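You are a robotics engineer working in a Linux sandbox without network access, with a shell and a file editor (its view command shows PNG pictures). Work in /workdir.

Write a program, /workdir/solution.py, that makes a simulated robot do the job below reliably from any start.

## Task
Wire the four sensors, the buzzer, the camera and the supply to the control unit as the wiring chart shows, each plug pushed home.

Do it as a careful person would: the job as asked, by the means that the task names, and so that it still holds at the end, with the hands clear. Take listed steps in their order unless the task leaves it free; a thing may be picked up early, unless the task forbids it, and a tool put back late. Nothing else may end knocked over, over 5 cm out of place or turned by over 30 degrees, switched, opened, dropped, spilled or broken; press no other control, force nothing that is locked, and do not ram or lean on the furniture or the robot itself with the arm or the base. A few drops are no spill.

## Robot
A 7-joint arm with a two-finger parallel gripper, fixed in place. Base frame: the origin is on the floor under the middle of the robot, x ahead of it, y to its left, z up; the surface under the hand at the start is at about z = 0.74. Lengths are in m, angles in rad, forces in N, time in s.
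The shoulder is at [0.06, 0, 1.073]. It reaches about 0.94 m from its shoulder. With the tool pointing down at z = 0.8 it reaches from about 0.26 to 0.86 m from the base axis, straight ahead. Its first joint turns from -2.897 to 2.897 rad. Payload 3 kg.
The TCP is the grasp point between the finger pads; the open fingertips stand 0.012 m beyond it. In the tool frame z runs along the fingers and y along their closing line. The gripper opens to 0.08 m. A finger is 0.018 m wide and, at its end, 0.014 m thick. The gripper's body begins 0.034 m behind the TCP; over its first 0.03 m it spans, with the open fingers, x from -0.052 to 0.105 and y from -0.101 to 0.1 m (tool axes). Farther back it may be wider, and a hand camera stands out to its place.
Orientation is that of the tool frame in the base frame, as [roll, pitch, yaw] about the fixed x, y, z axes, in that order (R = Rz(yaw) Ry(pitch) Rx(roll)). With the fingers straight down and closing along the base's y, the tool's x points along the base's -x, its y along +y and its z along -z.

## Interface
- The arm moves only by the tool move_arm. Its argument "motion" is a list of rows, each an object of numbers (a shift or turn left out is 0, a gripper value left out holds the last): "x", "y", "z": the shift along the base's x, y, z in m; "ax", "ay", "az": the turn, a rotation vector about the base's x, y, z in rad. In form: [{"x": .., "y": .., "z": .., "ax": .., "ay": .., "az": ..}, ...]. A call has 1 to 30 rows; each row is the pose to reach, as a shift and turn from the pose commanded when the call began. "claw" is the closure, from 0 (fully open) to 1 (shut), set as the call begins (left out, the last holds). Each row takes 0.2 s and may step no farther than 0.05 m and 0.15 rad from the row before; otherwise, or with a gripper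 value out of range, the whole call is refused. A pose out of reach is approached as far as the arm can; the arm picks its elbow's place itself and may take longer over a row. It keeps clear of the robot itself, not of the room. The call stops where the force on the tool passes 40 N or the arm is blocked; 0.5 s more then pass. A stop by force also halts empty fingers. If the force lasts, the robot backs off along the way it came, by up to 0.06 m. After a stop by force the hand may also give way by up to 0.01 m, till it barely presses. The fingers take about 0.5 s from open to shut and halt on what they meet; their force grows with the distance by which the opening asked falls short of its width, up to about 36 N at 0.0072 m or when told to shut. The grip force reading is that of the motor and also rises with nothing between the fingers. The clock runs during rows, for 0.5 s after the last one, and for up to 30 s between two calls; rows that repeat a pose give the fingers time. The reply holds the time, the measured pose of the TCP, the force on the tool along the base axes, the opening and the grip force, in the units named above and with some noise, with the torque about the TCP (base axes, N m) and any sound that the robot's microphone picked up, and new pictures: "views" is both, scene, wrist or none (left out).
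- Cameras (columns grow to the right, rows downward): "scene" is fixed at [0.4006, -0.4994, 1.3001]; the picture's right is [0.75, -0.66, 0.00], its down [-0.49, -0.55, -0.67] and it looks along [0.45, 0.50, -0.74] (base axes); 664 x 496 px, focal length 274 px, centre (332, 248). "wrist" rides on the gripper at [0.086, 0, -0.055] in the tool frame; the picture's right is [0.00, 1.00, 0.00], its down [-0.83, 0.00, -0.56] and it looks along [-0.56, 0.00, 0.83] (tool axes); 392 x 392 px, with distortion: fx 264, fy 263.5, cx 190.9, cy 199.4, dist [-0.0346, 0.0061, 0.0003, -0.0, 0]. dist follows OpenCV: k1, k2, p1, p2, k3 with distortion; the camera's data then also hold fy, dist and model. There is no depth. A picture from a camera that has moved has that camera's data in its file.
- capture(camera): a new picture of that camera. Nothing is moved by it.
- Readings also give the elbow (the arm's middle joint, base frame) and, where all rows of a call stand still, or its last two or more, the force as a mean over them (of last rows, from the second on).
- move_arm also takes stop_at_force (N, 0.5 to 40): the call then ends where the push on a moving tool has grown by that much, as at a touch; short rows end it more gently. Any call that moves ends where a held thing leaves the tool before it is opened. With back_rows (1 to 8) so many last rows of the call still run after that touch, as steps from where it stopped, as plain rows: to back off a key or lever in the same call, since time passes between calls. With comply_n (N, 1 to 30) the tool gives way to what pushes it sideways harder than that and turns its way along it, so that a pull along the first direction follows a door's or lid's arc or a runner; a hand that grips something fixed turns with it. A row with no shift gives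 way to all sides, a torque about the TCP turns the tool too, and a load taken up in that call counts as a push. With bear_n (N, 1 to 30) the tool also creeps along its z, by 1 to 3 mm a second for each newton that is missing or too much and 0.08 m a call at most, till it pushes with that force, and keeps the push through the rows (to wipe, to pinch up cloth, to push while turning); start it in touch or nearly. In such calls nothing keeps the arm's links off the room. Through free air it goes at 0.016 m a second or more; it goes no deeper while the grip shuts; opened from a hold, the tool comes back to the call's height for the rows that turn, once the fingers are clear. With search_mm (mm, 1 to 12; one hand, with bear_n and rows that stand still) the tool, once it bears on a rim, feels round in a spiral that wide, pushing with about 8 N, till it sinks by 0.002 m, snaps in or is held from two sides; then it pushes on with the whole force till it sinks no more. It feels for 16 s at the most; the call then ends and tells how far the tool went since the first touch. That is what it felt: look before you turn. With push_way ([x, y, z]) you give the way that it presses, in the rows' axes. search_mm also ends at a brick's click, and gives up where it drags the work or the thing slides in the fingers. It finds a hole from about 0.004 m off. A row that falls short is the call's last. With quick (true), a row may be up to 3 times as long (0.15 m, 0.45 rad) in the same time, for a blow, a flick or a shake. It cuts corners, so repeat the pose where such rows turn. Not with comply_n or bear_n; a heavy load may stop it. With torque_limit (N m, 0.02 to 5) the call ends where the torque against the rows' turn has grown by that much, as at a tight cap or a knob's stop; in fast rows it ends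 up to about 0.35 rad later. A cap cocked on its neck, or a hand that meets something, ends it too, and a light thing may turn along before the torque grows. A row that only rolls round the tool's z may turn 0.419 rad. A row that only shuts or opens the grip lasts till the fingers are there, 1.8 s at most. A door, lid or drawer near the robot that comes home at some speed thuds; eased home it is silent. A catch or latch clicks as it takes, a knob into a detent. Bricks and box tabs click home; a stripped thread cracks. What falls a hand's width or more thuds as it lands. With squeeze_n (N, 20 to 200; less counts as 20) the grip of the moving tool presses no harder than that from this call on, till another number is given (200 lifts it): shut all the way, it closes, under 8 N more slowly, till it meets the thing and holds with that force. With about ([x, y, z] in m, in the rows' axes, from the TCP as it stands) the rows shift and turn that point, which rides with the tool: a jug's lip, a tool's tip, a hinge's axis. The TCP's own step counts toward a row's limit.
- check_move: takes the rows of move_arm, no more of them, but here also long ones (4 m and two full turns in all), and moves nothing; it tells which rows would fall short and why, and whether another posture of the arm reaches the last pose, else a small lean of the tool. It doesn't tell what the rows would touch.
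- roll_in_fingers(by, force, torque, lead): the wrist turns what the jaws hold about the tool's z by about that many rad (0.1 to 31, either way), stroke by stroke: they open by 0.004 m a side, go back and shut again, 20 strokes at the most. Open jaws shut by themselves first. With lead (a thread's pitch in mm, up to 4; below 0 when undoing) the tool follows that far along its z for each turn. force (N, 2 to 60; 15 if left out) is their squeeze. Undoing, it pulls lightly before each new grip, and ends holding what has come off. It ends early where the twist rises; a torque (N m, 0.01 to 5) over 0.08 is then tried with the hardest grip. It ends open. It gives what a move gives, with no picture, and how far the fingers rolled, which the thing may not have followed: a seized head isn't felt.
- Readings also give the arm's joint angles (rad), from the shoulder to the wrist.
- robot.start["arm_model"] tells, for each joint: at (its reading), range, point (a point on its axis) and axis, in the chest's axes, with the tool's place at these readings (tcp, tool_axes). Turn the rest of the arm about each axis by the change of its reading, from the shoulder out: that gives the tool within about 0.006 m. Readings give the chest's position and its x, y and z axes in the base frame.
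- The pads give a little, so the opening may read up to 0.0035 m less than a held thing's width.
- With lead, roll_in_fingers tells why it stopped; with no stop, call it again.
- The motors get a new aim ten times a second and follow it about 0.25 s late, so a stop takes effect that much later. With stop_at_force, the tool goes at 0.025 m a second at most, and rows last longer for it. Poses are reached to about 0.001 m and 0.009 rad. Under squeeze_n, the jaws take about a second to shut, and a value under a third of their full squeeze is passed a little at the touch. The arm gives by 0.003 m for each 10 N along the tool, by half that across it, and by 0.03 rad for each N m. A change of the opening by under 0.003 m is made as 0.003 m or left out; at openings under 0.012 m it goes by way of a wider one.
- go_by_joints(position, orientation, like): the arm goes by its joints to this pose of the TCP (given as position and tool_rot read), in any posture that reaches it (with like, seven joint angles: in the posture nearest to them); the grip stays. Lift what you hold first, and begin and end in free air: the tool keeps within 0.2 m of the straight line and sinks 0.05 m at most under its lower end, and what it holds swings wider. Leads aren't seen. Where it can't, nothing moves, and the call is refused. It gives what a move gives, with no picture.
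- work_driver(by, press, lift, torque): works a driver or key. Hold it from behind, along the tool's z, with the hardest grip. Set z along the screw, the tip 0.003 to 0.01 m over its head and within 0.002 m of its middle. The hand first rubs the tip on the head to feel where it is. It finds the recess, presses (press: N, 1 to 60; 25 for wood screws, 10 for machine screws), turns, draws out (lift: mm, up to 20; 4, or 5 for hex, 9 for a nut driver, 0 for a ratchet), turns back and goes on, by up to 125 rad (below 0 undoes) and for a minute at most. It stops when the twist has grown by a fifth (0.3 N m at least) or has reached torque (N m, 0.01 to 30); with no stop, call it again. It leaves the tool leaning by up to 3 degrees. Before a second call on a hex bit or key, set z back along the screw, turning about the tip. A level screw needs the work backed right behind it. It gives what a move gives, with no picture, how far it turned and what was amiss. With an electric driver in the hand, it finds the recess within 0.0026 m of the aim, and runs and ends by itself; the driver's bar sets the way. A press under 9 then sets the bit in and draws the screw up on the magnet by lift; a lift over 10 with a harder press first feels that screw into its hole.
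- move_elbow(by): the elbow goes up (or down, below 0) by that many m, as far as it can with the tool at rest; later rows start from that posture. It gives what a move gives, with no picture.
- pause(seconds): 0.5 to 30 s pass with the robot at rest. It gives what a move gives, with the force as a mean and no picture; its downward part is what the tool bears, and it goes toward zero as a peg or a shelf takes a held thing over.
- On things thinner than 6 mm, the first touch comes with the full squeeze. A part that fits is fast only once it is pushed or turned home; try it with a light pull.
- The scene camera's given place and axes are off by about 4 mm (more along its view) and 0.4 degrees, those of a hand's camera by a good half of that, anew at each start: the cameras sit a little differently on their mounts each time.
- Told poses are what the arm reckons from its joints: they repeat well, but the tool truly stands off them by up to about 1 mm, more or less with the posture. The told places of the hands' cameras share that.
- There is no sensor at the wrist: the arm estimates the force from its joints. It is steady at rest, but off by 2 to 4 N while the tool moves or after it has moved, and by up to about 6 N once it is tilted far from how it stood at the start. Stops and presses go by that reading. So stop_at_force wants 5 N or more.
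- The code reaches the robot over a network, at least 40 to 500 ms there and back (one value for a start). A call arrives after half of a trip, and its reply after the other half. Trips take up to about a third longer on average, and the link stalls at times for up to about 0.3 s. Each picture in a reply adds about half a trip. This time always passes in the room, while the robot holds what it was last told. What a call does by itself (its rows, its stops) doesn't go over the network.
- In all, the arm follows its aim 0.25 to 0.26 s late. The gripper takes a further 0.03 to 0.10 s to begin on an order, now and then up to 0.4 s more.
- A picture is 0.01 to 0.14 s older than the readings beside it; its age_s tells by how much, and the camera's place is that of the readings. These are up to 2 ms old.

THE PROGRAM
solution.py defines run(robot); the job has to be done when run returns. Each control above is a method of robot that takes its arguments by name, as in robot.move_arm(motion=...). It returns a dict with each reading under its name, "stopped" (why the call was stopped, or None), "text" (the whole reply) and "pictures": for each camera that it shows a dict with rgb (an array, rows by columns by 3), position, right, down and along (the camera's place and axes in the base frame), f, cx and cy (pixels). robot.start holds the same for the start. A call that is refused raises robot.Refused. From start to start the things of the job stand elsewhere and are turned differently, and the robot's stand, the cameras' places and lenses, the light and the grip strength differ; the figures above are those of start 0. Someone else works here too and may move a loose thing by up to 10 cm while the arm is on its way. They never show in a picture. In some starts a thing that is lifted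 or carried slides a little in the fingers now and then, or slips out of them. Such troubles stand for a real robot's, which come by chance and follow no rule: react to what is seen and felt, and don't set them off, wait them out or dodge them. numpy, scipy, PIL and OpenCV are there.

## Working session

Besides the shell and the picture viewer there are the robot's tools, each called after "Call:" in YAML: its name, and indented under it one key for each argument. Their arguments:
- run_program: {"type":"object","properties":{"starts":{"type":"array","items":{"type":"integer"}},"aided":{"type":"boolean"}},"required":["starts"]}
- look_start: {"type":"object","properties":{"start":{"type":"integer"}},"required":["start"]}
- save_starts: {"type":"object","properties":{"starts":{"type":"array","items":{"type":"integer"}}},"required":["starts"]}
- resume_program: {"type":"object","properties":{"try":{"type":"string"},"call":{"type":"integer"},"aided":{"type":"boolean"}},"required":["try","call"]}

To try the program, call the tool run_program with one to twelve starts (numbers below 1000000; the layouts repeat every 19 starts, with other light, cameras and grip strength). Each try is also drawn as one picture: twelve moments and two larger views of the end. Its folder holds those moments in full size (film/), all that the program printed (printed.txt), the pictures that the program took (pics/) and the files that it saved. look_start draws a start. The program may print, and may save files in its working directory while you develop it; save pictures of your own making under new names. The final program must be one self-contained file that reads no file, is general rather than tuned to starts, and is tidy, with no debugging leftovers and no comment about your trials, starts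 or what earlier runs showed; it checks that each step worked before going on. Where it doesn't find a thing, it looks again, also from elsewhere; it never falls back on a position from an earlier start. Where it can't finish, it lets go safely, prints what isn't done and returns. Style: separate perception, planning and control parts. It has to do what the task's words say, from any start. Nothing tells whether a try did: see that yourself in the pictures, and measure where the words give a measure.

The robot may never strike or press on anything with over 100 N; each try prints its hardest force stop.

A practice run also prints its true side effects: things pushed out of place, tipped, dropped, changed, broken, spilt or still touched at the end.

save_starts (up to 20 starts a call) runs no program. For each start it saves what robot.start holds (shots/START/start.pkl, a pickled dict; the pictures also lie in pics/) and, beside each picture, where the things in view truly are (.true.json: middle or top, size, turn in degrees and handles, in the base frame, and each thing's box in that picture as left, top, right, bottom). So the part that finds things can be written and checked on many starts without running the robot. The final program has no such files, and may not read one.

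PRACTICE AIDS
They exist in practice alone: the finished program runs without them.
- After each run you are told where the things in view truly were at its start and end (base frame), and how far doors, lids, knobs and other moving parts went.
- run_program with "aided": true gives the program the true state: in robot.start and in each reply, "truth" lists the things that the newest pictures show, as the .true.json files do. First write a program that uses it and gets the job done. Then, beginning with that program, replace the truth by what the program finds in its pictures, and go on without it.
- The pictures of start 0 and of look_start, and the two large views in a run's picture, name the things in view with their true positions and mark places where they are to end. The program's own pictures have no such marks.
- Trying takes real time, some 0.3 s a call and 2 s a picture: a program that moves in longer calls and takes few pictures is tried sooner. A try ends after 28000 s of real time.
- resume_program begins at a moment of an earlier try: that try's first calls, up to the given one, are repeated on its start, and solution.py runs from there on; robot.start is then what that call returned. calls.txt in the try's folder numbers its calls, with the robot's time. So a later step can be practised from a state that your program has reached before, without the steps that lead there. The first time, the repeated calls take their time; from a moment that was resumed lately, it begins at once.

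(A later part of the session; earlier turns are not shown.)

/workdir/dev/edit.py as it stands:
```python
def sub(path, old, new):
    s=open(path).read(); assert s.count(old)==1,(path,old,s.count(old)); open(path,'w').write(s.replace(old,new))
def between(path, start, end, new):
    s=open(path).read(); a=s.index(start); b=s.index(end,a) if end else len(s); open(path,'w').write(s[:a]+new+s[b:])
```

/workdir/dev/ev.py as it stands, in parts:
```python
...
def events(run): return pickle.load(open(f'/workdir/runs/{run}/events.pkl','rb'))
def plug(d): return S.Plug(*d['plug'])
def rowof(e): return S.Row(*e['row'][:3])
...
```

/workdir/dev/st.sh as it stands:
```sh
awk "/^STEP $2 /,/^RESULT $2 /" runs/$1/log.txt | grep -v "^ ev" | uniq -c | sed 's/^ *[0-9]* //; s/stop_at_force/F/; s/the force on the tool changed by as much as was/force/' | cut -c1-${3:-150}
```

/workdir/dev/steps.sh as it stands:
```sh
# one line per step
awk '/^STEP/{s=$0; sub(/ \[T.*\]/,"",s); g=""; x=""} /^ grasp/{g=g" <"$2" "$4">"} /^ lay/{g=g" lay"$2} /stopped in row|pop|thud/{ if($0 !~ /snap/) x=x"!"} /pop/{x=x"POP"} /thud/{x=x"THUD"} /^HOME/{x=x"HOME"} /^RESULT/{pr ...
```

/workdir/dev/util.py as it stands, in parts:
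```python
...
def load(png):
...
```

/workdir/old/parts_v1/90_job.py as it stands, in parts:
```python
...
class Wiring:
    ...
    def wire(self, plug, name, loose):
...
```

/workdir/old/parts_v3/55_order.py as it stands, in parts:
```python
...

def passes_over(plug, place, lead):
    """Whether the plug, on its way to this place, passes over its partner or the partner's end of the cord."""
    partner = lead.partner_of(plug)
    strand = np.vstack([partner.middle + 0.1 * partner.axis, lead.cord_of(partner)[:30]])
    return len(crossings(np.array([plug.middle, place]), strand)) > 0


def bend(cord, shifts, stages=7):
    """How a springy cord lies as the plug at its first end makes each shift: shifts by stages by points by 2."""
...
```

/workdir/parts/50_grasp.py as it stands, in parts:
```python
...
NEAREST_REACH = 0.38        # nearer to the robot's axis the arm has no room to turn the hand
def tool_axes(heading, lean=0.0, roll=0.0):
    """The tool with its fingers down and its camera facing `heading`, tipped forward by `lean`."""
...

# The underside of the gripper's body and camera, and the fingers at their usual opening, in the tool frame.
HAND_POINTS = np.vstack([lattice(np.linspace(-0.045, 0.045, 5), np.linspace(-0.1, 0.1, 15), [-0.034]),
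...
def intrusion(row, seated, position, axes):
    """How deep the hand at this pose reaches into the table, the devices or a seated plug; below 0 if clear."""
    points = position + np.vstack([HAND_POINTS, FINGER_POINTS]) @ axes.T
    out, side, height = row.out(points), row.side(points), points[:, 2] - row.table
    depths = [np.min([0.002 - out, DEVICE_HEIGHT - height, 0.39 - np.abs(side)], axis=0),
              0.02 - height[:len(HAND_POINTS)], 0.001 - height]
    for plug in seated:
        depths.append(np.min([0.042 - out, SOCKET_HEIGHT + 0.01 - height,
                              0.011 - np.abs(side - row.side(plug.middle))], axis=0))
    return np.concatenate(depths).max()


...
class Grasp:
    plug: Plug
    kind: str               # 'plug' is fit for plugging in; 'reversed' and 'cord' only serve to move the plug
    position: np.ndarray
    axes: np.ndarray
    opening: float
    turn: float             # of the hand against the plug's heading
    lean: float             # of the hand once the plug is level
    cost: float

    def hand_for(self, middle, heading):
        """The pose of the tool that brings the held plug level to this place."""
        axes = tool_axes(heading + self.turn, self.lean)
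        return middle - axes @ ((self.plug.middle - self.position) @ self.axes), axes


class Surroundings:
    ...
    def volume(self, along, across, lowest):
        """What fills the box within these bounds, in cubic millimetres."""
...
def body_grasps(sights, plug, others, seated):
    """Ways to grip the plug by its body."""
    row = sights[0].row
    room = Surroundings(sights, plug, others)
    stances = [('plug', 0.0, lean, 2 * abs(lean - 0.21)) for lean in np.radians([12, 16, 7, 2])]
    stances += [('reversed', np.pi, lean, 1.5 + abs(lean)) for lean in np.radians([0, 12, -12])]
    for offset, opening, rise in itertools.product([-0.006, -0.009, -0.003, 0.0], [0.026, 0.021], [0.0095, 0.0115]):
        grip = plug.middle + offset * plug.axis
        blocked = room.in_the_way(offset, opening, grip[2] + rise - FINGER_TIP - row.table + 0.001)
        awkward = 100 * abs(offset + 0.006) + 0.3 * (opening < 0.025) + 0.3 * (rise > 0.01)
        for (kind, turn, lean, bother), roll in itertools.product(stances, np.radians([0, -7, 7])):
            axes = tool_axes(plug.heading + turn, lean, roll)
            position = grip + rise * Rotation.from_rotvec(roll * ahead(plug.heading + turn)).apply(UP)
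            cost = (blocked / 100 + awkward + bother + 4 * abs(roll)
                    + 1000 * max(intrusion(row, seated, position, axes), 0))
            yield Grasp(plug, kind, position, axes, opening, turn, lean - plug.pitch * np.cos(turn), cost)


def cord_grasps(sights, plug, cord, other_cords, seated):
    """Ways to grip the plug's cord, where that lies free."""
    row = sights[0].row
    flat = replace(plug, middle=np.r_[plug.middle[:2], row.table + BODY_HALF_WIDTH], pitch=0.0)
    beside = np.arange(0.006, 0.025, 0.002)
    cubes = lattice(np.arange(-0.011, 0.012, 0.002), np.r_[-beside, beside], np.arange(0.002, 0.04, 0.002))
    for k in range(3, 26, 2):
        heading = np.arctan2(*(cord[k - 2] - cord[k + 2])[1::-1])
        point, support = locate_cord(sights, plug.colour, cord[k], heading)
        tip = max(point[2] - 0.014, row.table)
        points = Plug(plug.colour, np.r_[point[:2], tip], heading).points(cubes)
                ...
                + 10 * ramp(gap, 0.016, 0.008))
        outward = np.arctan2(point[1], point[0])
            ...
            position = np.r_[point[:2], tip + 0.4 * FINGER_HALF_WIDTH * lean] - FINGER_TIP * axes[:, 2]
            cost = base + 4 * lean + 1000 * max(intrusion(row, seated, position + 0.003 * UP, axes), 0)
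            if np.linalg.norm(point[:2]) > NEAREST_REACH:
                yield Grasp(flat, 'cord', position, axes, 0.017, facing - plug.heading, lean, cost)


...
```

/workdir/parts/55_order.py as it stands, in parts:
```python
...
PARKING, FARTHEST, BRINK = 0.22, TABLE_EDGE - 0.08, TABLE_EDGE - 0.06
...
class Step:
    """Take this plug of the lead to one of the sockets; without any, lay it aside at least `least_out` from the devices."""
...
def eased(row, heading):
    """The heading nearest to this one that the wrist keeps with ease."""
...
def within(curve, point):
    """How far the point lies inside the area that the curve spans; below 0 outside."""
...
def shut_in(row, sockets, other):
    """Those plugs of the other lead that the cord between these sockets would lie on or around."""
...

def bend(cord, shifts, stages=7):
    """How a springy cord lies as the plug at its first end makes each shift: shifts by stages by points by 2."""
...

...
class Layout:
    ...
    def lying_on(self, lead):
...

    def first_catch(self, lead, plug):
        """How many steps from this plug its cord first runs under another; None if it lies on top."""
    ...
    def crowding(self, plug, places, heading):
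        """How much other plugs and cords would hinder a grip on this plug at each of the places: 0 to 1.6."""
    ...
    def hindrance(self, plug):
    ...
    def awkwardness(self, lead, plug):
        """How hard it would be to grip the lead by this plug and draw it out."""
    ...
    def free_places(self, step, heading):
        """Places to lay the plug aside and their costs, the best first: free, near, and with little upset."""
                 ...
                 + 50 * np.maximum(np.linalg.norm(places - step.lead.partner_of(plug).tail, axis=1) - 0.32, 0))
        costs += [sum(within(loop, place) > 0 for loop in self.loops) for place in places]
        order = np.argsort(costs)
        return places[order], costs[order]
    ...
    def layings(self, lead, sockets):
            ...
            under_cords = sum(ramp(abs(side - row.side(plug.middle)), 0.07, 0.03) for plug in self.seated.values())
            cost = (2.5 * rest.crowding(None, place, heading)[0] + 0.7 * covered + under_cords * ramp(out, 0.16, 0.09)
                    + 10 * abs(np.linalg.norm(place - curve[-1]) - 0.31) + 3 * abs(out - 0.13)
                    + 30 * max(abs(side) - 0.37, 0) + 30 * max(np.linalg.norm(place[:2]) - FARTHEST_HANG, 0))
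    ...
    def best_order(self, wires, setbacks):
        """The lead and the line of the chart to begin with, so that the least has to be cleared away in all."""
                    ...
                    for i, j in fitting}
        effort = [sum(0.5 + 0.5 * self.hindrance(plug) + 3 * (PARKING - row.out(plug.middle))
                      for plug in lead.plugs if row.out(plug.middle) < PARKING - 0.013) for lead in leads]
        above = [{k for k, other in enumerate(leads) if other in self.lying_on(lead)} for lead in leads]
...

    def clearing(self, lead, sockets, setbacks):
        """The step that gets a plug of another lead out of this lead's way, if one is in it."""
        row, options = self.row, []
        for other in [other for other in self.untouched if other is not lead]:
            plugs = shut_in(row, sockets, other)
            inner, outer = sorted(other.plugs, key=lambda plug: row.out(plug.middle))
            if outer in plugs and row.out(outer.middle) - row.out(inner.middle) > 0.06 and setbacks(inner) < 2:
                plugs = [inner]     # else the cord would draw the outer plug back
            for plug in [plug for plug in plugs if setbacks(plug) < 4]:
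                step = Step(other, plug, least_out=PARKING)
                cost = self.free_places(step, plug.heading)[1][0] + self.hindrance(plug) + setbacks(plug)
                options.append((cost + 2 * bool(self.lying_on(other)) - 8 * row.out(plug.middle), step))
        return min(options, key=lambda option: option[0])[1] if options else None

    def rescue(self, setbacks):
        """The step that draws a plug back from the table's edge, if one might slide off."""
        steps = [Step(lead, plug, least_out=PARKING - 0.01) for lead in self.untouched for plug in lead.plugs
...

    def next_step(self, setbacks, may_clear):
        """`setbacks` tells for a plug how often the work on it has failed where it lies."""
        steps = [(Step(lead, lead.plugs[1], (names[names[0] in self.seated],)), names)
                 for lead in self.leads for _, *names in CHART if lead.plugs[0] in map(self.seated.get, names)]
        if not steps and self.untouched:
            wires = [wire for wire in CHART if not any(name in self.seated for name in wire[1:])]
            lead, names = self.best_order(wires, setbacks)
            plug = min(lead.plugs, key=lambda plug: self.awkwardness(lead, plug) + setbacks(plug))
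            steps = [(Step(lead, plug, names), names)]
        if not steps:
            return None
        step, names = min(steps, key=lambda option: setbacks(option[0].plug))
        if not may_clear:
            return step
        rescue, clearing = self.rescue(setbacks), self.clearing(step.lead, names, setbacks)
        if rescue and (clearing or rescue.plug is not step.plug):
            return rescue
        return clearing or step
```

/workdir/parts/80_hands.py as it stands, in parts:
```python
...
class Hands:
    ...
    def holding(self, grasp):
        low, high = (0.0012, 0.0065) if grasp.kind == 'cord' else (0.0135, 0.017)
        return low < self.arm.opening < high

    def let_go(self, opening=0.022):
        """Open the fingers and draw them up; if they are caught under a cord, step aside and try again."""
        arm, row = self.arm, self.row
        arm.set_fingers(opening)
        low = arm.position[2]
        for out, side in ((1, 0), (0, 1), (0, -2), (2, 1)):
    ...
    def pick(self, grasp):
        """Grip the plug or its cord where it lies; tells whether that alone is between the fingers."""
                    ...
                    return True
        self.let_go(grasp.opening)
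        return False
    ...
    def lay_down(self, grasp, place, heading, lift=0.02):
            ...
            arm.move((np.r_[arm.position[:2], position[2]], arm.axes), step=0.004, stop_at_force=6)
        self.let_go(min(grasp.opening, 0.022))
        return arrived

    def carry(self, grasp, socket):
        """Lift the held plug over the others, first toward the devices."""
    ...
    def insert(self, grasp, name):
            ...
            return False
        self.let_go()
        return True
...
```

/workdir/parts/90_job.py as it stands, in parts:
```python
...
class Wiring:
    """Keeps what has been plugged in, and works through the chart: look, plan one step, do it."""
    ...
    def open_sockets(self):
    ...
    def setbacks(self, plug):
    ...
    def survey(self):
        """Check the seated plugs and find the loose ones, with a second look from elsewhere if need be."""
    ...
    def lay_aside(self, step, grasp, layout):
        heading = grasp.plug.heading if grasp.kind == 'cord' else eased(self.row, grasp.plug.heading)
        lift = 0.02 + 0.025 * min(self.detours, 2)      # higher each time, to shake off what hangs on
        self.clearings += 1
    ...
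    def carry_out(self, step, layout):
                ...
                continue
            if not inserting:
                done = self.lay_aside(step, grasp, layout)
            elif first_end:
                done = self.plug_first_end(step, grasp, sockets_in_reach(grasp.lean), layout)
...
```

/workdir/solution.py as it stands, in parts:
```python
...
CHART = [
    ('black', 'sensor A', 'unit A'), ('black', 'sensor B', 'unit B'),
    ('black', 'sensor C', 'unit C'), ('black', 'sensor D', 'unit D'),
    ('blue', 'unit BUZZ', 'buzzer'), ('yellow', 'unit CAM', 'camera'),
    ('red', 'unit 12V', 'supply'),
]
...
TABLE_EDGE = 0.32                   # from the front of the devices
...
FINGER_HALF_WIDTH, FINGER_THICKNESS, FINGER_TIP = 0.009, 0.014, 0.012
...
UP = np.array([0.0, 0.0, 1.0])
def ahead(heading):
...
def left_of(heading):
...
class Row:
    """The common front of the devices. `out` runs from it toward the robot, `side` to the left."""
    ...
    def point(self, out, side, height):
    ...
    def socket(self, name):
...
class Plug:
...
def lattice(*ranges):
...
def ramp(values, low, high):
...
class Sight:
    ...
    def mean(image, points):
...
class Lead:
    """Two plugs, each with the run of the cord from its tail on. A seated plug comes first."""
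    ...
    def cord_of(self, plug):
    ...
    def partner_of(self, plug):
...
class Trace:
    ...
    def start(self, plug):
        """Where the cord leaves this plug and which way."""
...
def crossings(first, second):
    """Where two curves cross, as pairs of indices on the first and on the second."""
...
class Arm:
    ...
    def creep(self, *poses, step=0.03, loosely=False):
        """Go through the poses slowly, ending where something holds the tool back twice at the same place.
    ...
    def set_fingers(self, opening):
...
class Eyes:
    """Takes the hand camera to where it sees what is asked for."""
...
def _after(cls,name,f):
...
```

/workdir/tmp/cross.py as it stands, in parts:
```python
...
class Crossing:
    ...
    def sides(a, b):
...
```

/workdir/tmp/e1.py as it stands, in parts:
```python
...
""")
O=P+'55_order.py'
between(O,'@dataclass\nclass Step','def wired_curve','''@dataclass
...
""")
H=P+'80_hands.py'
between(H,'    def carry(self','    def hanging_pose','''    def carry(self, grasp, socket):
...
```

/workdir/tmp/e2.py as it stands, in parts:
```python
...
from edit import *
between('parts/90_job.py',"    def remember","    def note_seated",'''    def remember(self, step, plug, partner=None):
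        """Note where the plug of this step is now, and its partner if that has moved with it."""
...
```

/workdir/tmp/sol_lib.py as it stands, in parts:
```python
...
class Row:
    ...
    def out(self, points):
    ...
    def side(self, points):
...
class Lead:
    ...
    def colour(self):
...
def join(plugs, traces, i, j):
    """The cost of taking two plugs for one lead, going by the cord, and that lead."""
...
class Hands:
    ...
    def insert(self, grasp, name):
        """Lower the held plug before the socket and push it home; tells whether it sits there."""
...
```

View /workdir/tmp/a.png

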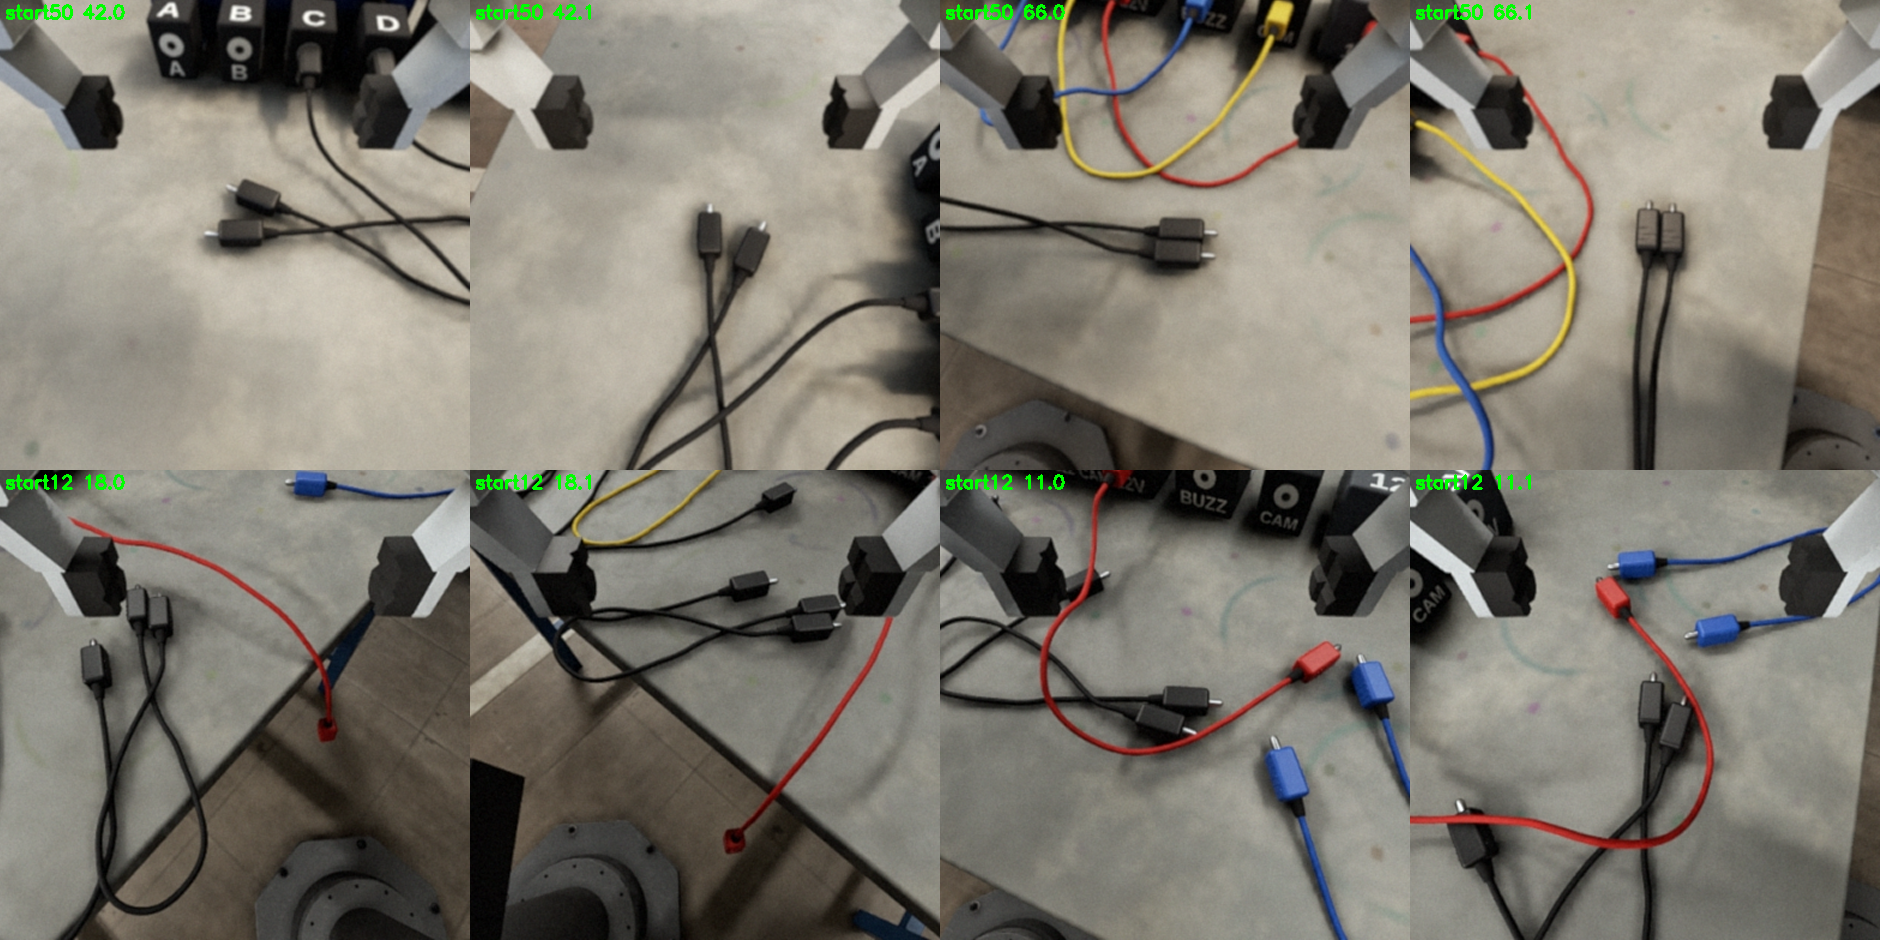

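```bash
cd /workdir; python3 - <<'E'
import sys; sys.path.insert(0,'/workdir/dev')
from ev import *
import glob
R=[]
for run in sorted(glob.glob('runs/017_start*')):
    E=events(run[5:]); out=[]
    for k,e in enumerate(E):
        for n,c in e['notes']:
            if n!='curve': continue
            nxt=[x for x in E[k+1:] if 'leads' in x][0]; row=rowof(e)
            L=[L for L in nxt['leads'] if np.linalg.norm(plug(L[0][0]).middle-c[2])<0.02]
            if not L: continue
            p=plug(L[0][0][1]); sg=np.sign(row.side(c[0])-row.side(c[2]))
            d=(1000*(row.out(p.middle)-row.out(c[0])),1000*sg*(row.side(p.middle)-row.side(c[0])))
            R.append(d); out.append('%s(%.0f,%.0f g%.0f)%+.0f,%+.0f%s'%(p.colour[:3],1000*row.out(c[0]),1000*row.side(c[0]),1000*abs(row.side(c[0])-row.side(c[2])),*d,' D%.1f'%L[0][2] if L[0][2]>0.15 else ''))
    print(run[14:],' '.join(out))
R=np.array(R); print(np.median(R,0),R.std(0))
E
sh dev/st.sh 017_start50 13 120 | tail -22
```

```text
12 red(90,-314 g200)+38,+2 yel(150,83 g340)-1,-32 bla(170,-45 g280)-2,-6 bla(130,-160 g340)+21,-17 bla(190,374 g260)-11,-7 blu(130,-338 g300)+46,+11 bla(170,356 g280)+6,-34
14 bla(130,65 g280)+8,+3 bla(110,-10 g300)+16,-24 bla(150,358 g320)+1,-28 blu(110,-338 g300)+46,+14 yel(130,-356 g280)+19,-30 bla(190,280 g280)+11,-28 red(190,-374 g260)-5,+0
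18 blu(110,-358 g320)+27,+9 yel(110,-376 g300)-4,-16 bla(190,35 g200)+46,-31 bla(90,-140 g320)+3,+6 D0.3 bla(90,105 g240)+33,+8 red(190,-374 g260)+7,-22 bla(170,356 g280)-6,-24
22 bla(190,238 g200)+24,+3 bla(190,374 g260)+8,-23 bla(170,376 g300)+3,-25 bla(170,340 g340)-8,-29 red(170,-56 g280)+11,-26 blu(190,-318 g280)+15,-18 yel(170,-356 g280)-7,-12
25 bla(110,145 g200)+27,-3 bla(110,396 g320)+13,-31 red(110,-374 g260)+27,-29 yel(130,-376 g300)+16,-32 bla(150,360 g360)-6,-36 blu(190,-318 g280)-14,-20 bla(190,318 g280)-11,-15
35 bla(110,374 g260)+28,-22 bla(130,376 g300)+10,-26 red(130,-16 g320)-16,+12 yel(170,63 g320)-3,-24 bla(150,358 g320)+4,-27 bla(190,280 g280)-6,-19 blu(190,-298 g260)-16,-18
42 bla(90,-60 g240)+42,-22 bla(90,65 g280)+32,+11 bla(150,-50 g340)+22,+0 red(150,-36 g300)+5,-21 yel(190,-17 g240)+24,-26 bla(170,-45 g280)-3,-3 blu(190,-318 g280)+32,-2
47 yel(90,83 g340)+45,-1 bla(110,-160 g340)+6,-39 bla(90,358 g320)+31,+7 bla(190,374 g260)+0,-1 bla(170,356 g280)-5,-18 blu(190,-358 g320)+0,-42 red(190,-354 g240)+23,-26
49 red(190,-116 g220)+38,+7 blu(150,-358 g320)+22,-9 yel(130,103 g360)-19,-39 bla(190,320 g320)+14,-38 bla(130,85 g260)+34,+5 bla(190,356 g280)-12,-13 bla(190,318 g280)-10,-14
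50 red(130,4 g340)+16,-10 D0.4 yel(130,43 g300)+14,-22 bla(190,35 g200)+32,+3 bla(190,-60 g240)-5,+10 blu(90,113 g300)-13,+17 D0.5 bla(190,374 g260)-14,-8
[  8.08075651 -17.73304845] [17.8888601  15.66171505]
  #445 t1016 3 {'F': 8} (217,-308,47.6) w15.3 F [-0.1, -1.0, 1.7]   
  #446 t1023 6 {'F': 8} (133,-349,164.3) w15.3 F [-0.3, 0.5, 1.4]   
  #447 t1038 13 {'F': 8} (133,-350,514.6) w15.3 F [0.3, 0.4, 0.0]   
 lifted True (133,-349,514.5) 
  #448 t1056 17 {'F': 8} (65,79,494.4) w15.3 F [1.0, 0.7, 2.1]   
  #449 t1060 4 {'F': 8} (65,79,414.4) w15.3 F [-0.6, -1.1, 0.5]   
  #450 t1068 7 {'F': 8} (183,-37,370.1) w15.3 F [-0.2, 1.0, -0.3]   
  #451 t1072 4 {'F': 8} (193,-75,316.7) w15.3 F [-2.0, -0.3, 0.8]   
  #452 t1075 3 {'F': 8} (194,-109,269.6) w15.3 F [-1.5, 0.9, 0.9]   
  #453 t1078 3 {'F': 8} (190,-140,231.5) w15.3 F [0.5, 0.6, 1.5]   
  #454 t1080 3 {'F': 8} (176,-166,197.9) w15.3 F [-0.5, -0.3, 0.9]   
  #455 t1083 3 {'F': 8} (153,-183,171.8) w15.3 F [-1.7, -0.7, 2.1]   
  #456 t1085 4 {'F': 8} (126,-190,148.1) w15.3 F [-0.1, -1.2, 0.5]   
  #457 t1088 5 {'F': 8} (102,-190,125.3) w15.3 F [-0.9, -0.6, 0.2]   
  #458 t1092 7 {'F': 8} (40,-187,85.8) w15.3 F [0.0, -0.6, 2.9]   
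  #459 t1094 3 {'F': 8} (40,-186,42.7) w15.3 F [0.0, -0.9, 2.3]   
  #460 t1095 2 {} (40,-188,44.0) w15.3 F [-0.7, -1.2, 1.9]   
  #461 t1100 2 {'search_mm': 5, 'bear_n': 30} (20,-188,44.1) w15.3 F [-2.4, -0.5, 1.2] snap [0.0062, 0.0048, 0.0004] sto
  #462 t1102 3 {'claw': 0.73} (20,-188,43.4) w22.3 F [-1.2, -0.1, 0.4]   
  #463 t1106 4 {'F': 8} (19,-188,130.5) w22.3 F [0.0, 0.5, 1.4]   
 laid buzzer (90,113,8.0)
RESULT 13 ok 9
```

```bash
cd /workdir; cp -r parts old/parts_v4; cat > tmp/e3.py <<'E'
import sys; sys.path.insert(0,'dev')
from edit import *
P='parts/'; G=P+'50_grasp.py'; O=P+'55_order.py'; H=P+'80_hands.py'; J=P+'90_job.py'
between(G,"# The underside of the gripper's body","    out, side, height","""# The underside of the gripper's body and camera, in the tool frame.
HAND_POINTS = np.vstack([lattice(np.linspace(-0.045, 0.045, 5), np.linspace(-0.1, 0.1, 15), [-0.034]),
                         lattice([0.065, 0.085, 0.105], np.linspace(-0.045, 0.045, 7), [-0.036])])


def intrusion(row, seated, position, axes, opening):
    \"\"\"How deep the hand at this pose reaches into the table, the devices or a seated plug; below 0 if clear.\"\"\"
    faces = opening / 2 + np.array([0, FINGER_THICKNESS - 0.001])
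    fingers = lattice([-FINGER_HALF_WIDTH, 0, FINGER_HALF_WIDTH], np.r_[-faces, faces], [FINGER_TIP, 0, -0.015])
    points = position + np.vstack([HAND_POINTS, fingers]) @ axes.T
""")
sub(G,"# 'plug' is fit for plugging in; 'reversed' and 'cord' only serve to move the plug","# 'plug' is fit for plugging in; 'reversed', 'ends' and 'cord' only serve to move the plug")
sub(G,"""                    + 1000 * max(intrusion(row, seated, position, axes), 0))
            yield Grasp(plug, kind, position, axes, opening, turn, lean - plug.pitch * np.cos(turn), cost)
""","""                    + 1000 * max(intrusion(row, seated, position, axes, opening), 0))
            yield Grasp(plug, kind, position, axes, opening, turn, lean - plug.pitch * np.cos(turn), cost)
    # Where a neighbour leaves no room beside it, the fingers take its two ends, above the pin and the cord.
    for shift, turn in itertools.product([0.0, 0.003, -0.003, 0.006, -0.006], [np.pi / 2, -np.pi / 2]):
        axes, opening = tool_axes(plug.heading + turn), 0.041
        position = plug.middle + shift * left_of(plug.heading) + (FINGER_TIP + 0.0035) * UP
        blocked = room.volume((-0.036, 0.036), (shift - 0.01, shift + 0.01), position[2] - FINGER_TIP - row.table + 0.001)
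        cost = (2.2 + blocked / 100 + 100 * abs(shift) + 5 * abs(plug.pitch)
                + 1000 * max(intrusion(row, seated, position, axes, opening), 0))
        yield Grasp(plug, 'ends', position, axes, opening, turn, 0.0, cost)
""")
sub(G,"    for k in range(3, 26, 2):\n","    for k in range(3, 26 if plug.score else 40, 2):\n")
sub(G,"intrusion(row, seated, position + 0.003 * UP, axes), 0)","intrusion(row, seated, position + 0.003 * UP, axes, 0.017), 0)")
sub(G,"if np.linalg.norm(point[:2]) > NEAREST_REACH:","if np.linalg.norm(point[:2]) > NEAREST_REACH and row.out(point) < TABLE_EDGE - 0.015:")

sub(O,"def bend(",'''def passes_over(plug, place, lead):
    """Whether the plug, on its way to this place, passes over its partner or the partner's end of the cord."""
    partner = lead.partner_of(plug)
    strand = np.vstack([partner.middle + 0.1 * partner.axis, lead.cord_of(partner)[:30]])
    return len(crossings(np.array([plug.middle, place]), strand)) > 0


def bend(''')
sub(O,"        costs += [sum(within(loop, place) > 0 for loop in self.loops) for place in places]\n","        costs += [2 * passes_over(plug, place, step.lead) + self.in_loop(place) for place in places]\n")
sub(O,"    def first_catch(",'''    def in_loop(self, point):
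        return any(within(loop, point) > 0 for loop in self.loops)

    def pinned(self, lead, plug):
        """Whether the plug must not be drawn outward: a wired cord runs around it, or its partner is at the edge."""
        return self.in_loop(plug.middle) or self.row.out(lead.partner_of(plug).middle) > TABLE_EDGE - 0.02

    def first_catch(''')
between(O,"            cost = (2.5 * rest.crowding","                    + 10 * abs(np.linalg","""            landings = place + np.array([-0.01, 0.03])[:, None, None] * -ahead(row.heading) + [0 * UP, -0.03 * ahead(heading)]
            cost = (2.5 * rest.crowding(None, landings, heading).mean() + self.in_loop(place) + 0.7 * covered
                    + under_cords * ramp(out, 0.16, 0.09)
""")
sub(O,"""        effort = [sum(0.5 + 0.5 * self.hindrance(plug) + 3 * (PARKING - row.out(plug.middle))
""","""        effort = [sum(0.5 + 0.5 * self.hindrance(plug) + 3 * (PARKING - row.out(plug.middle)) + 3 * self.pinned(lead, plug)
""")
between(O,"    def clearing(","    def rescue",'''    def clearing(self, lead, sockets, setbacks):
        """The step that gets a plug of another lead out of this lead's way, if one is in it."""
        row, options = self.row, []
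        for other in [other for other in self.untouched if other is not lead]:
            movable = [plug for plug in other.plugs if setbacks(plug) < 3 and not self.pinned(other, plug)]
            plugs = [plug for plug in shut_in(row, sockets, other) if plug in movable]
            inner, outer = sorted(other.plugs, key=lambda plug: row.out(plug.middle))
            if outer in plugs and inner in movable and row.out(outer.middle) - row.out(inner.middle) > 0.06:
                plugs = [inner]     # else the cord would draw the outer plug back
            for plug in plugs:
                step = Step(other, plug, least_out=PARKING)
                cost = self.free_places(step, plug.heading)[1][0] + self.hindrance(plug) + setbacks(plug)
                options.append((cost + 2 * bool(self.lying_on(other)) - 8 * row.out(plug.middle), step))
        return min(options, key=lambda option: option[0])[1] if options else None

''')
between(O,"    def next_step",None,'''    def next_step(self, setbacks, may_clear):
        """`setbacks` tells for a plug how often the work on it has failed where it lies."""
        # A lead with one plug in comes first: if its cord is pushed, the loose plug swings out over the table's edge.
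        steps = [Step(lead, lead.plugs[1], (names[names[0] in self.seated],))
                 for lead in self.leads for _, *names in CHART if lead.plugs[0] in map(self.seated.get, names)]
        second_end = min(steps, key=lambda step: setbacks(step.plug), default=None)
        if not self.untouched or second_end and setbacks(second_end.plug) < 5:
            return second_end
        wires = [wire for wire in CHART if not any(name in self.seated for name in wire[1:])]
        lead, names = self.best_order(wires, setbacks)
        step = Step(lead, min(lead.plugs, key=lambda plug: self.awkwardness(lead, plug) + setbacks(plug)), names)
        if not may_clear:
            return step
        rescue, clearing = self.rescue(setbacks), self.clearing(lead, names, setbacks)
        if rescue and (clearing or rescue.lead is not lead):
            return rescue
        return clearing or step
''')

sub(H,"""        low, high = (0.0012, 0.0065) if grasp.kind == 'cord' else (0.0135, 0.017)
""","""        low, high = {'cord': (0.0012, 0.0065), 'ends': (0.026, 0.032)}.get(grasp.kind, (0.0135, 0.017))
""")
sub(H,'''    def let_go(self, opening=0.022):
        """Open the fingers and draw them up; if they are caught under a cord, step aside and try again."""
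        arm, row = self.arm, self.row
        arm.set_fingers(opening)
''','''    def let_go(self, grasp):
        """Open the fingers and draw them up; if they are caught under a cord, step aside and try again."""
        arm, row = self.arm, self.row
        arm.set_fingers({'cord': 0.017, 'ends': 0.038}.get(grasp.kind, 0.022))
''')
s=open(H).read().replace("self.let_go(min(grasp.opening, 0.022))","self.let_go(grasp)").replace("self.let_go(grasp.opening)","self.let_go(grasp)").replace("self.let_go()","self.let_go(grasp)"); open(H,'w').write(s)
sub(H,"    def carry(self",'''    def haul_in(self, grasp, anchor, socket):
        """Draw the held cord back over the table's edge toward its seated plug and lay it down toward the socket."""
        arm, row = self.arm, self.row
        way = np.sign(row.sides[socket] - row.side(anchor.middle))
        tether = np.linalg.norm(arm.position - anchor.tail)
        points = anchor.tail + tether * np.array([[-0.7, 0, 0.15], [-0.4, 0.15, 0.62], [-0.28, 0.55, 0.55], [-0.28, 0.5, 0]]) @ [
            ahead(row.heading), way * left_of(row.heading), UP]
        straight, turned = arm.axes, Rotation.from_rotvec(-1.3 * way * UP).as_matrix() @ arm.axes
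        arrived = arm.creep(*zip(points, (straight, straight, turned, turned)), loosely=True) and self.holding(grasp)
        self.let_go(grasp)
        return arrived

    def carry(self''')
sub(J,"""        heading = grasp.plug.heading if grasp.kind == 'cord' else eased(self.row, grasp.plug.heading)
""","""        heading = grasp.plug.heading if grasp.kind in ('cord', 'ends') else eased(self.row, grasp.plug.heading)
""")
sub(J,"""            if not inserting:
                done = self.lay_aside(step, grasp, layout)
""","""            if grasp.kind == 'cord' and not first_end and self.row.out(step.plug.middle) > BRINK:
                done = self.hands.pick(grasp) and self.hands.haul_in(grasp, step.lead.plugs[0], step.sockets[0])
            elif not inserting:
                done = self.lay_aside(step, grasp, layout)
""")
E
python3 tmp/e3.py; sh dev/build.sh
cat > dev/resume.py <<'E'
"""resume.py run ev [steps] : build solution.py so that it goes on from that survey of an earlier try; prints the call to resume at"""
import sys; sys.path.insert(0,'/workdir/dev')
from ev import *
import base64,re,os
run,k=sys.argv[1],int(sys.argv[2]); n=int(sys.argv[3]) if len(sys.argv)>3 else 48
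E=events(run); e=E[k]; prev=[x for x in E[:k+1] if 'leads' in x][-1]
st=pickle.load(open('/workdir/shots/0/start.pkl','rb'))
os.system('sh dev/build.sh')
blob=base64.b64encode(pickle.dumps(dict(row=e['row'],seated=dict(zip(prev['names'],prev['seated'])),leads=prev['leads']))).decode()
open('solution.py','a').write('''
import base64
_B=_pk.loads(base64.b64decode(%r))
def _find(s): s.row=Row(*_B['row'][:3]); s.mount=_B['row'][3]; return True
Eyes.find_row=_find
Wiring.MOST_STEPS=%d
def _init(s,r,*a):
    s.seated.update({n:Plug(*d['plug']) for n,d in _B['seated'].items()})
    s.earlier=[Lead(tuple(Plug(*p['plug']) for p in P),C,d) for P,C,d in _B['leads'] if d<0.3]
    s.arm.robot.start=dict(s.arm.robot.start,position=%r,tool_rot=%r,**{'joint angles':%r})
_after(Wiring,'__init__',_init)
_work0=Wiring.work
def _work(s):
    r=_work0(s)
    if s.open_sockets(): s.survey()
    return r
Wiring.work=_work
'''%(blob,n,list(st['position']),list(st['tool_rot']),list(st['joint angles'])))
print('resume at call',e['call'])
E
python3 dev/resume.py 017_start50 41 10; sed -n 546,550p runs/017_start50/calls.txt
```

```text
1696 solution.py
1696 solution.py
resume at call 548
546 1272.2 s move_arm
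547 1272.5 s check_move
548 1274.5 s move_arm
549 1276.5 s check_move
550 1278.2 s move_arm
```

Call:
resume_program:
  try: "017_start50"
  call: 548
  aided: true

```text
start 50: the program ran to its end; ended at 1847 s after 250 calls; force stops 1, the hardest at 184 N; side effects: none; picture: runs/018_start50/film.png
truly, at the start (base frame, m): black lead middle [0.144, 0.553, 0.744]; black plug middle [0.138, 0.673, 0.748], turned -10.0 degrees; black plug middle [0.187, 0.663, 0.748], turned -12.0 degrees; black lead middle [0.187, 0.483, 0.744]; black plug middle [0.221, 0.598, 0.748], turned -30.0 degrees; black plug middle [0.263, 0.573, 0.748], turned -31.0 degrees; black lead middle [0.387, 0.384, 0.744]; black plug middle [0.422, 0.5, 0.748], turned -29.0 degrees; black plug middle [0.463, 0.472, 0.748], turned -30.0 degrees; black lead middle [0.419, 0.224, 0.745]; black plug middle [0.506, 0.3, 0.748], turned -65.0 degrees; black plug middle [0.535, 0.26, 0.748], turned -62.0 degrees; blue lead middle [0.549, 0.116, 0.743]; blue plug middle [0.596, 0.225, 0.748], turned -36.0 degrees; blue plug middle [0.637, 0.195, 0.748], turned -36.0 degrees; yellow lead middle [0.297, 0.448, 0.743]
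truly, at the end (base frame, m): black lead middle [0.226, 0.621, 0.764]; black plug middle [0.219, 0.764, 0.774], turned -46.0 degrees; black plug middle [0.382, 0.6, 0.774], turned 135.0 degrees; black lead middle [0.299, 0.539, 0.755]; black plug middle [0.436, 0.546, 0.774], turned 135.0 degrees; black plug middle [0.297, 0.686, 0.774], turned -45.0 degrees; black lead middle [0.361, 0.497, 0.765]; black plug middle [0.462, 0.519, 0.774], turned 135.0 degrees; black plug middle [0.336, 0.646, 0.774], turned -43.0 degrees; black lead middle [0.257, 0.578, 0.763]; black plug middle [0.409, 0.573, 0.774], turned -171.0 degrees; black plug middle [0.258, 0.725, 0.774], turned 135.0 degrees; blue lead middle [0.462, 0.369, 0.767]; blue plug middle [0.595, 0.387, 0.774], turned -45.0 degrees; blue plug middle [0.489, 0.493, 0.775], turned 59.0 degrees; yellow lead middle [0.506, 0.324, 0.755]
All fourteen plugs are home.
```

```bash
cd /workdir; sh dev/steps.sh 018_start50 | sed 's/ #[0-9]*//; s/,8.0)/)/g; s/  */ /g'; grep -n -B12 -A8 -E "40 N|passed|passes|limit" runs/018_start50/log.txt | cut -c1-210 | head -60; grep -c . runs/018_start50/log.txt; grep "stopped in" runs/018_start50/log.txt | cut -c1-200
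```

```text
1 ev 0 sensorA/unitA black(148,273) h95 s0.59 <ends 3.03> ! FAIL
2 ev 3 sensorA/unitA black(120,265) h70 s0.59 <ends 3.73> lay(100,325) ok
3 ev 6 sensorA/unitA black(101,326) h69 s0.64 <plug 0.28> ok
4 ev 8 sensorA black(201,362) h79 s0.71 <plug 0.00> ! ok
5 ev 10 sensorB/unitB black(218,-243) h-70 s0.66 doubt 0.11 <ends 3.00> lay(240,-173) ! ok
6 ev 13 sensorB/unitB black(249,-195) h-60 s0.61 <ends 2.82> lay(220,-255) ! ok
7 ev 16 sensorB/unitB black(221,-250) h-42 s0.69 <plug 0.01> ok
8 ev 18 sensorB black(188,330) h78 s0.70 <plug 0.00> ok
sim 1846.6 real time 898 cpu 15
1- ev 0 overhead #8 4 [0.1, 0.2, 0.3, 1.9, -0.2, 1.4, -0.2]
2-    leads: bla(218,-244 h-70 s0.68) (233,-246 h-72 s0.62) d0.10 | bla(121,264 h70 s0.67) (148,273 h95 s0.59) d0.00 stacked [] out 0
3-STEP 1 ev 0 #8 sensorA/unitA black(148,273,8.0) h95 p0 s0.59 [T0 e-0.4,0.3,-2.0 dh178 tp0] doubt 0.00
4- ev 1 around #12 2 [0.7, 0.7, 0.8, 1.8, -0.7, 1.0, -0.6]
5- ev 2 around #14 1 [0.9, 0.9, 0.8, 1.4, -0.8, 1.1, -1.0]
6- grasp ends cost 3.03 off 0.0 rise 15.5 open 41 lean 0 roll 0 black(148,274,8.0) h97 p0 s0.73 [T0 e-1.0,1.1,-2.0 dh-180 tp0]
7-  #17 t1299 13 {'claw': 0.49} (154,273,80.3) w41.0 F [-0.3, -0.4, 1.1]   
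8-  #18 t1302 3 {'stop_at_force': 8} (153,273,41.8) w41.0 F [-0.2, -1.3, 1.1]   
9-  #19 t1304 9 {'stop_at_force': 7} (154,273,25.7) w41.0 F [1.0, 0.2, 4.7]   
10-  #20 t1305 3 {'claw': 0.53} (153,273,25.7) w38.2 F [1.2, -1.7, 4.9]   
11:  #21 t1306 5 {'stop_at_force': 8} (154,274,29.8) w38.4 F [-0.8, -5.7, 11.4]   stopped in row 1: the force on the tool passed its limit at 184 N (the
12-  #22 t1311 5 {'stop_at_force': 8} (152,272,126.8) w37.9 F [-0.3, 0.2, 0.3]   
13-RESULT 1 FAIL 10
14-  #24 t1317 22 {'claw': 0.0} (179,270,244.1) w79.8 F [-0.6, -0.5, -1.7]   
15- ev 3 overhead #31 4 [0.1, 0.2, 0.4, 1.9, -0.2, 1.4, -0.2]
16-    leads: bla(218,-243 h-70 s0.65) (233,-245 h-72 s0.61) d0.12 | bla(120,265 h70 s0.59) (142,260 h107 s0.50) d0.01 stacked [] out 0
17-STEP 2 ev 3 #31 sensorA/unitA black(120,265,8.0) h70 p0 s0.59 [T1 e0.5,0.2,-3.0 dh177 tp-4] doubt 0.01
18- ev 4 around #35 2 [0.8, 0.7, 0.7, 1.7, -0.6, 1.1, -0.3]
19- ev 5 around #37 1 [0.9, 0.9, 0.7, 1.5, -0.8, 1.1, -1.0]
178
  #21 t1306 5 {'stop_at_force': 8} (154,274,29.8) w38.4 F [-0.8, -5.7, 11.4]   stopped in row 1: the force on the tool passed its limit at 184 N (the
  #91 t1482 2 {'search_mm': 5, 'bear_n': 30} (20,113,43.6) w15.3 F [-1.9, 0.3, 0.1] snap [0.0064, 0.005, 0.0005] stopped in row 2: it sank and bears again, or is held from two sides; 
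  #117 t1544 2 {'search_mm': 5, 'bear_n': 30} (24,344,44.7) w15.3 F [0.1, -1.3, -1.2]  [0.0037, 0.0028, 0.0018] stopped in row 2: it sank and bears again, or is held from two sides; 
  #147 t1601 6 {'stop_at_force': 6} (234,-171,26.6) w28.8 F [0.6, -1.1, 0.7]   stopped in row 6: the force on the tool changed by as much as was aske
  #173 t1653 13 {'stop_at_force': 6} (225,-258,26.5) w28.8 F [0.6, 0.0, 1.3]   stopped in row 13: the force on the tool changed by as much as was ask
  #214 t1777 2 {'search_mm': 5, 'bear_n': 30} (21,75,43.5) w15.3 F [-0.8, -2.3, 2.6] snap [0.0055, 0.0046, 0.0004] stopped in row 2: it sank and bears again, or is held from two sides; 
  #240 t1831 2 {'search_mm': 5, 'bear_n': 30} (20,289,43.5) w15.3 F [-2.8, -1.3, 0.9] snap [0.0068, 0.0049, 0.0001] stopped in row 2: it sank and bears again, or is held from two sides; 
```

```bash
cd /workdir; sed -n '562,572p' runs/018_start50/calls.txt; head -3 runs/018_start50/calls.txt; ls runs/018_start50; grep -n -A14 "^STEP 2 " runs/018_start50/log.txt | cut -c1-130 | tail -12; cat > tmp/x1.py <<'E'
def run(robot):
    def show(tag,r): print(tag,r['text'][:700].replace('\n',' | '))
    show('rest',robot.move_arm(motion=[{}]*2,views='wrist'))
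    show('close',robot.move_arm(motion=[{}]*3,claw=1-0.038/0.08,views='wrist'))
    show('up',robot.move_arm(motion=[{'z':0.026*k} for k in (1,2,3,4,4)],stop_at_force=8,views='wrist'))
    show('up',robot.move_arm(motion=[{'z':0.01}]*2,stop_at_force=8,views='wrist'))
E
cp tmp/x1.py solution.py
```

```text
562 1294.9 s move_arm
563 1295.3 s check_move
564 1295.6 s check_move
565 1299.0 s move_arm
566 1301.5 s move_arm
567 1304.0 s move_arm
568 1305.3 s move_arm
569 1306.3 s move_arm
570 1311.2 s move_arm
571 1311.5 s check_move
572 1316.6 s move_arm
1 0.4 s check_move
2 2.7 s move_arm
3 3.0 s check_move
calls.txt
events.pkl
film
film.png
log.txt
pics
printed.txt
solution.py
20- grasp ends cost 3.73 off 0.0 rise 15.5 open 41 lean 0 roll 0 black(120,266,8.0) h71 p0 s0.68 [T1 e-0.4,0.7,-3.0 dh178 tp-4]
21-  #40 t1343 10 {'claw': 0.49} (114,264,80.2) w40.7 F [0.5, -2.1, 1.0]   
22-  #41 t1345 3 {'stop_at_force': 8} (114,263,41.6) w40.7 F [-0.9, -0.6, 1.8]   
23-  #42 t1348 9 {'stop_at_force': 7} (113,264,25.2) w40.9 F [0.1, -0.3, 5.2]   
24-  #43 t1349 3 {'claw': 1.0} (113,264,26.4) w28.8 F [-0.1, 0.3, 7.6]   
25- lay (100,325,8.0) h71
26-  #44 t1352 3 {'stop_at_force': 8} (114,264,66.3) w28.8 F [-1.0, -1.3, -0.4]   
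27-  #45 t1355 4 {'stop_at_force': 8} (94,323,69.4) w28.8 F [0.0, -1.4, 0.0]   
28-  #46 t1359 13 {'stop_at_force': 6} (94,323,26.4) w28.8 F [1.0, -2.3, 3.1]   
29-  #47 t1361 3 {'claw': 0.53} (94,323,26.4) w37.9 F [1.5, -1.3, -1.1]   
30-  #48 t1366 5 {'stop_at_force': 8} (94,323,127.8) w37.9 F [0.5, 0.0, -0.4]   
31-RESULT 2 ok 10
```

Call:
resume_program:
  try: "018_start50"
  call: 567

```text
start 50: the program ran to its end; ended at 1314 s after 4 calls; force stops 0; side effects: none; picture: runs/019_start50/film.png
truly, at the start (base frame, m): black lead middle [0.144, 0.553, 0.744]; black plug middle [0.138, 0.673, 0.748], turned -10.0 degrees; black plug middle [0.187, 0.663, 0.748], turned -12.0 degrees; black lead middle [0.187, 0.483, 0.744]; black plug middle [0.221, 0.598, 0.748], turned -30.0 degrees; black plug middle [0.263, 0.573, 0.748], turned -31.0 degrees; black lead middle [0.387, 0.384, 0.744]; black plug middle [0.422, 0.5, 0.748], turned -29.0 degrees; black plug middle [0.463, 0.472, 0.748], turned -30.0 degrees; black lead middle [0.419, 0.224, 0.745]; black plug middle [0.506, 0.3, 0.748], turned -65.0 degrees; black plug middle [0.535, 0.26, 0.748], turned -62.0 degrees; blue lead middle [0.549, 0.116, 0.743]; blue plug middle [0.596, 0.225, 0.748], turned -36.0 degrees; blue plug middle [0.637, 0.195, 0.748], turned -36.0 degrees; yellow lead middle [0.297, 0.448, 0.743]
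truly, at the end (base frame, m): black lead middle [0.259, 0.539, 0.746]; black plug middle [0.175, 0.62, 0.748], turned -129.0 degrees; black plug middle [0.202, 0.633, 0.748], turned -155.0 degrees; black lead middle [0.301, 0.537, 0.758]; black plug middle [0.436, 0.546, 0.774], turned 135.0 degrees; black plug middle [0.297, 0.686, 0.774], turned -44.0 degrees; black lead middle [0.361, 0.496, 0.767]; black plug middle [0.462, 0.518, 0.774], turned 135.0 degrees; black plug middle [0.336, 0.646, 0.774], turned -43.0 degrees; black lead middle [0.39, 0.254, 0.763]; black plug middle [0.484, 0.191, 0.748], turned 4.0 degrees; black plug middle [0.493, 0.205, 0.748], turned 153.0 degrees; blue lead middle [0.462, 0.369, 0.767]; blue plug middle [0.595, 0.387, 0.774], turned -45.0 degrees; blue plug middle [0.489, 0.493, 0.775], turned 58.0 degrees; yellow lead middle [0.506, 0.324, 0.755]
rest t: 1305.1 | position: [0.1721, 0.6157, 0.7638] | tool_rot: [3.14, 0.003, 0.9] | wrist_force: [0.8, 0.1, 4.4] | mean force: [0.87, 0.24, 4.47] | wrist_torque: [0.04, -0.13, 0.2] | gripper_width: 0.041 | grip_force: 0.1 | joint angles: [0.586, 1.028, 0.876, 1.805, -1.051, 0.862, -2.051] | elbow: [0.273, 0.218, 1.1912] | joints allow a turn about the tool's z of: [5.236, -1.571] | chest position: [0.0001, -0.0003, 1.0728] | chest axes: [[1.0, 0.0, 0.0], [0.0, 1.0, 0.0001], [0.0, -0.0001, 1.0]]
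close t: 1306.5 | position: [0.1725, 0.6158, 0.7638] | tool_rot: [3.136, 0.002, 0.9] | wrist_force: [0.8, -1.2, 4.7] | mean force: [0.7, -1.19, 4.72] | wrist_torque: [-0.04, -0.13, 0.09] | gripper_width: 0.0382 | grip_force: 0.6 | joint angles: [0.588, 1.028, 0.874, 1.805, -1.052, 0.864, -2.047] | elbow: [0.273, 0.218, 1.1912] | joints allow a turn about the tool's z of: [5.236, -1.571] | chest position: [0.0001, -0.0003, 1.0728] | chest axes: [[1.0, 0.0, 0.0], [0.0, 1.0, 0.0001], [0.0, -0.0001, 1.0]]
up t: 1311.7 | position: [0.172, 0.6149, 0.8651] | tool_rot: [3.14, 0.003, 0.901] | wrist_force: [-0.6, -0.5, -0.8] | wrist_torque: [-0.18, -0.11, -0.16] | gripper_width: 0.0379 | grip_force: 0.1 | joint angles: [0.483, 0.86, 1.028, 1.866, -0.902, 0.976, -2.114] | elbow: [0.264, 0.1871, 1.2471] | joints allow a turn about the tool's z of: [5.236, -1.571] | chest position: [0.0001, -0.0002, 1.0728] | chest axes: [[1.0, 0.0, 0.0], [0.0, 1.0, 0.0], [0.0, 0.0, 1.0]]
up t: 1313.3 | position: [0.1723, 0.6159, 0.8755] | tool_rot: [3.14, 0.003, 0.901] | wrist_force: [0.2, -0.9, 0.7] | wrist_torque: [0.01, -0.17, -0.06] | gripper_width: 0.0379 | grip_force: 0.0 | joint angles: [0.475, 0.846, 1.044, 1.862, -0.887, 0.99, -2.122] | elbow: [0.2619, 0.1841, 1.2512] | joints allow a turn about the tool's z of: [5.236, -1.571] | chest position: [0.0001, -0.0002, 1.0728] | chest axes: [[1.0, 0.0, 0.0], [0.0, 1.0, 0.0], [0.0, 0.0, 1.0]]
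```

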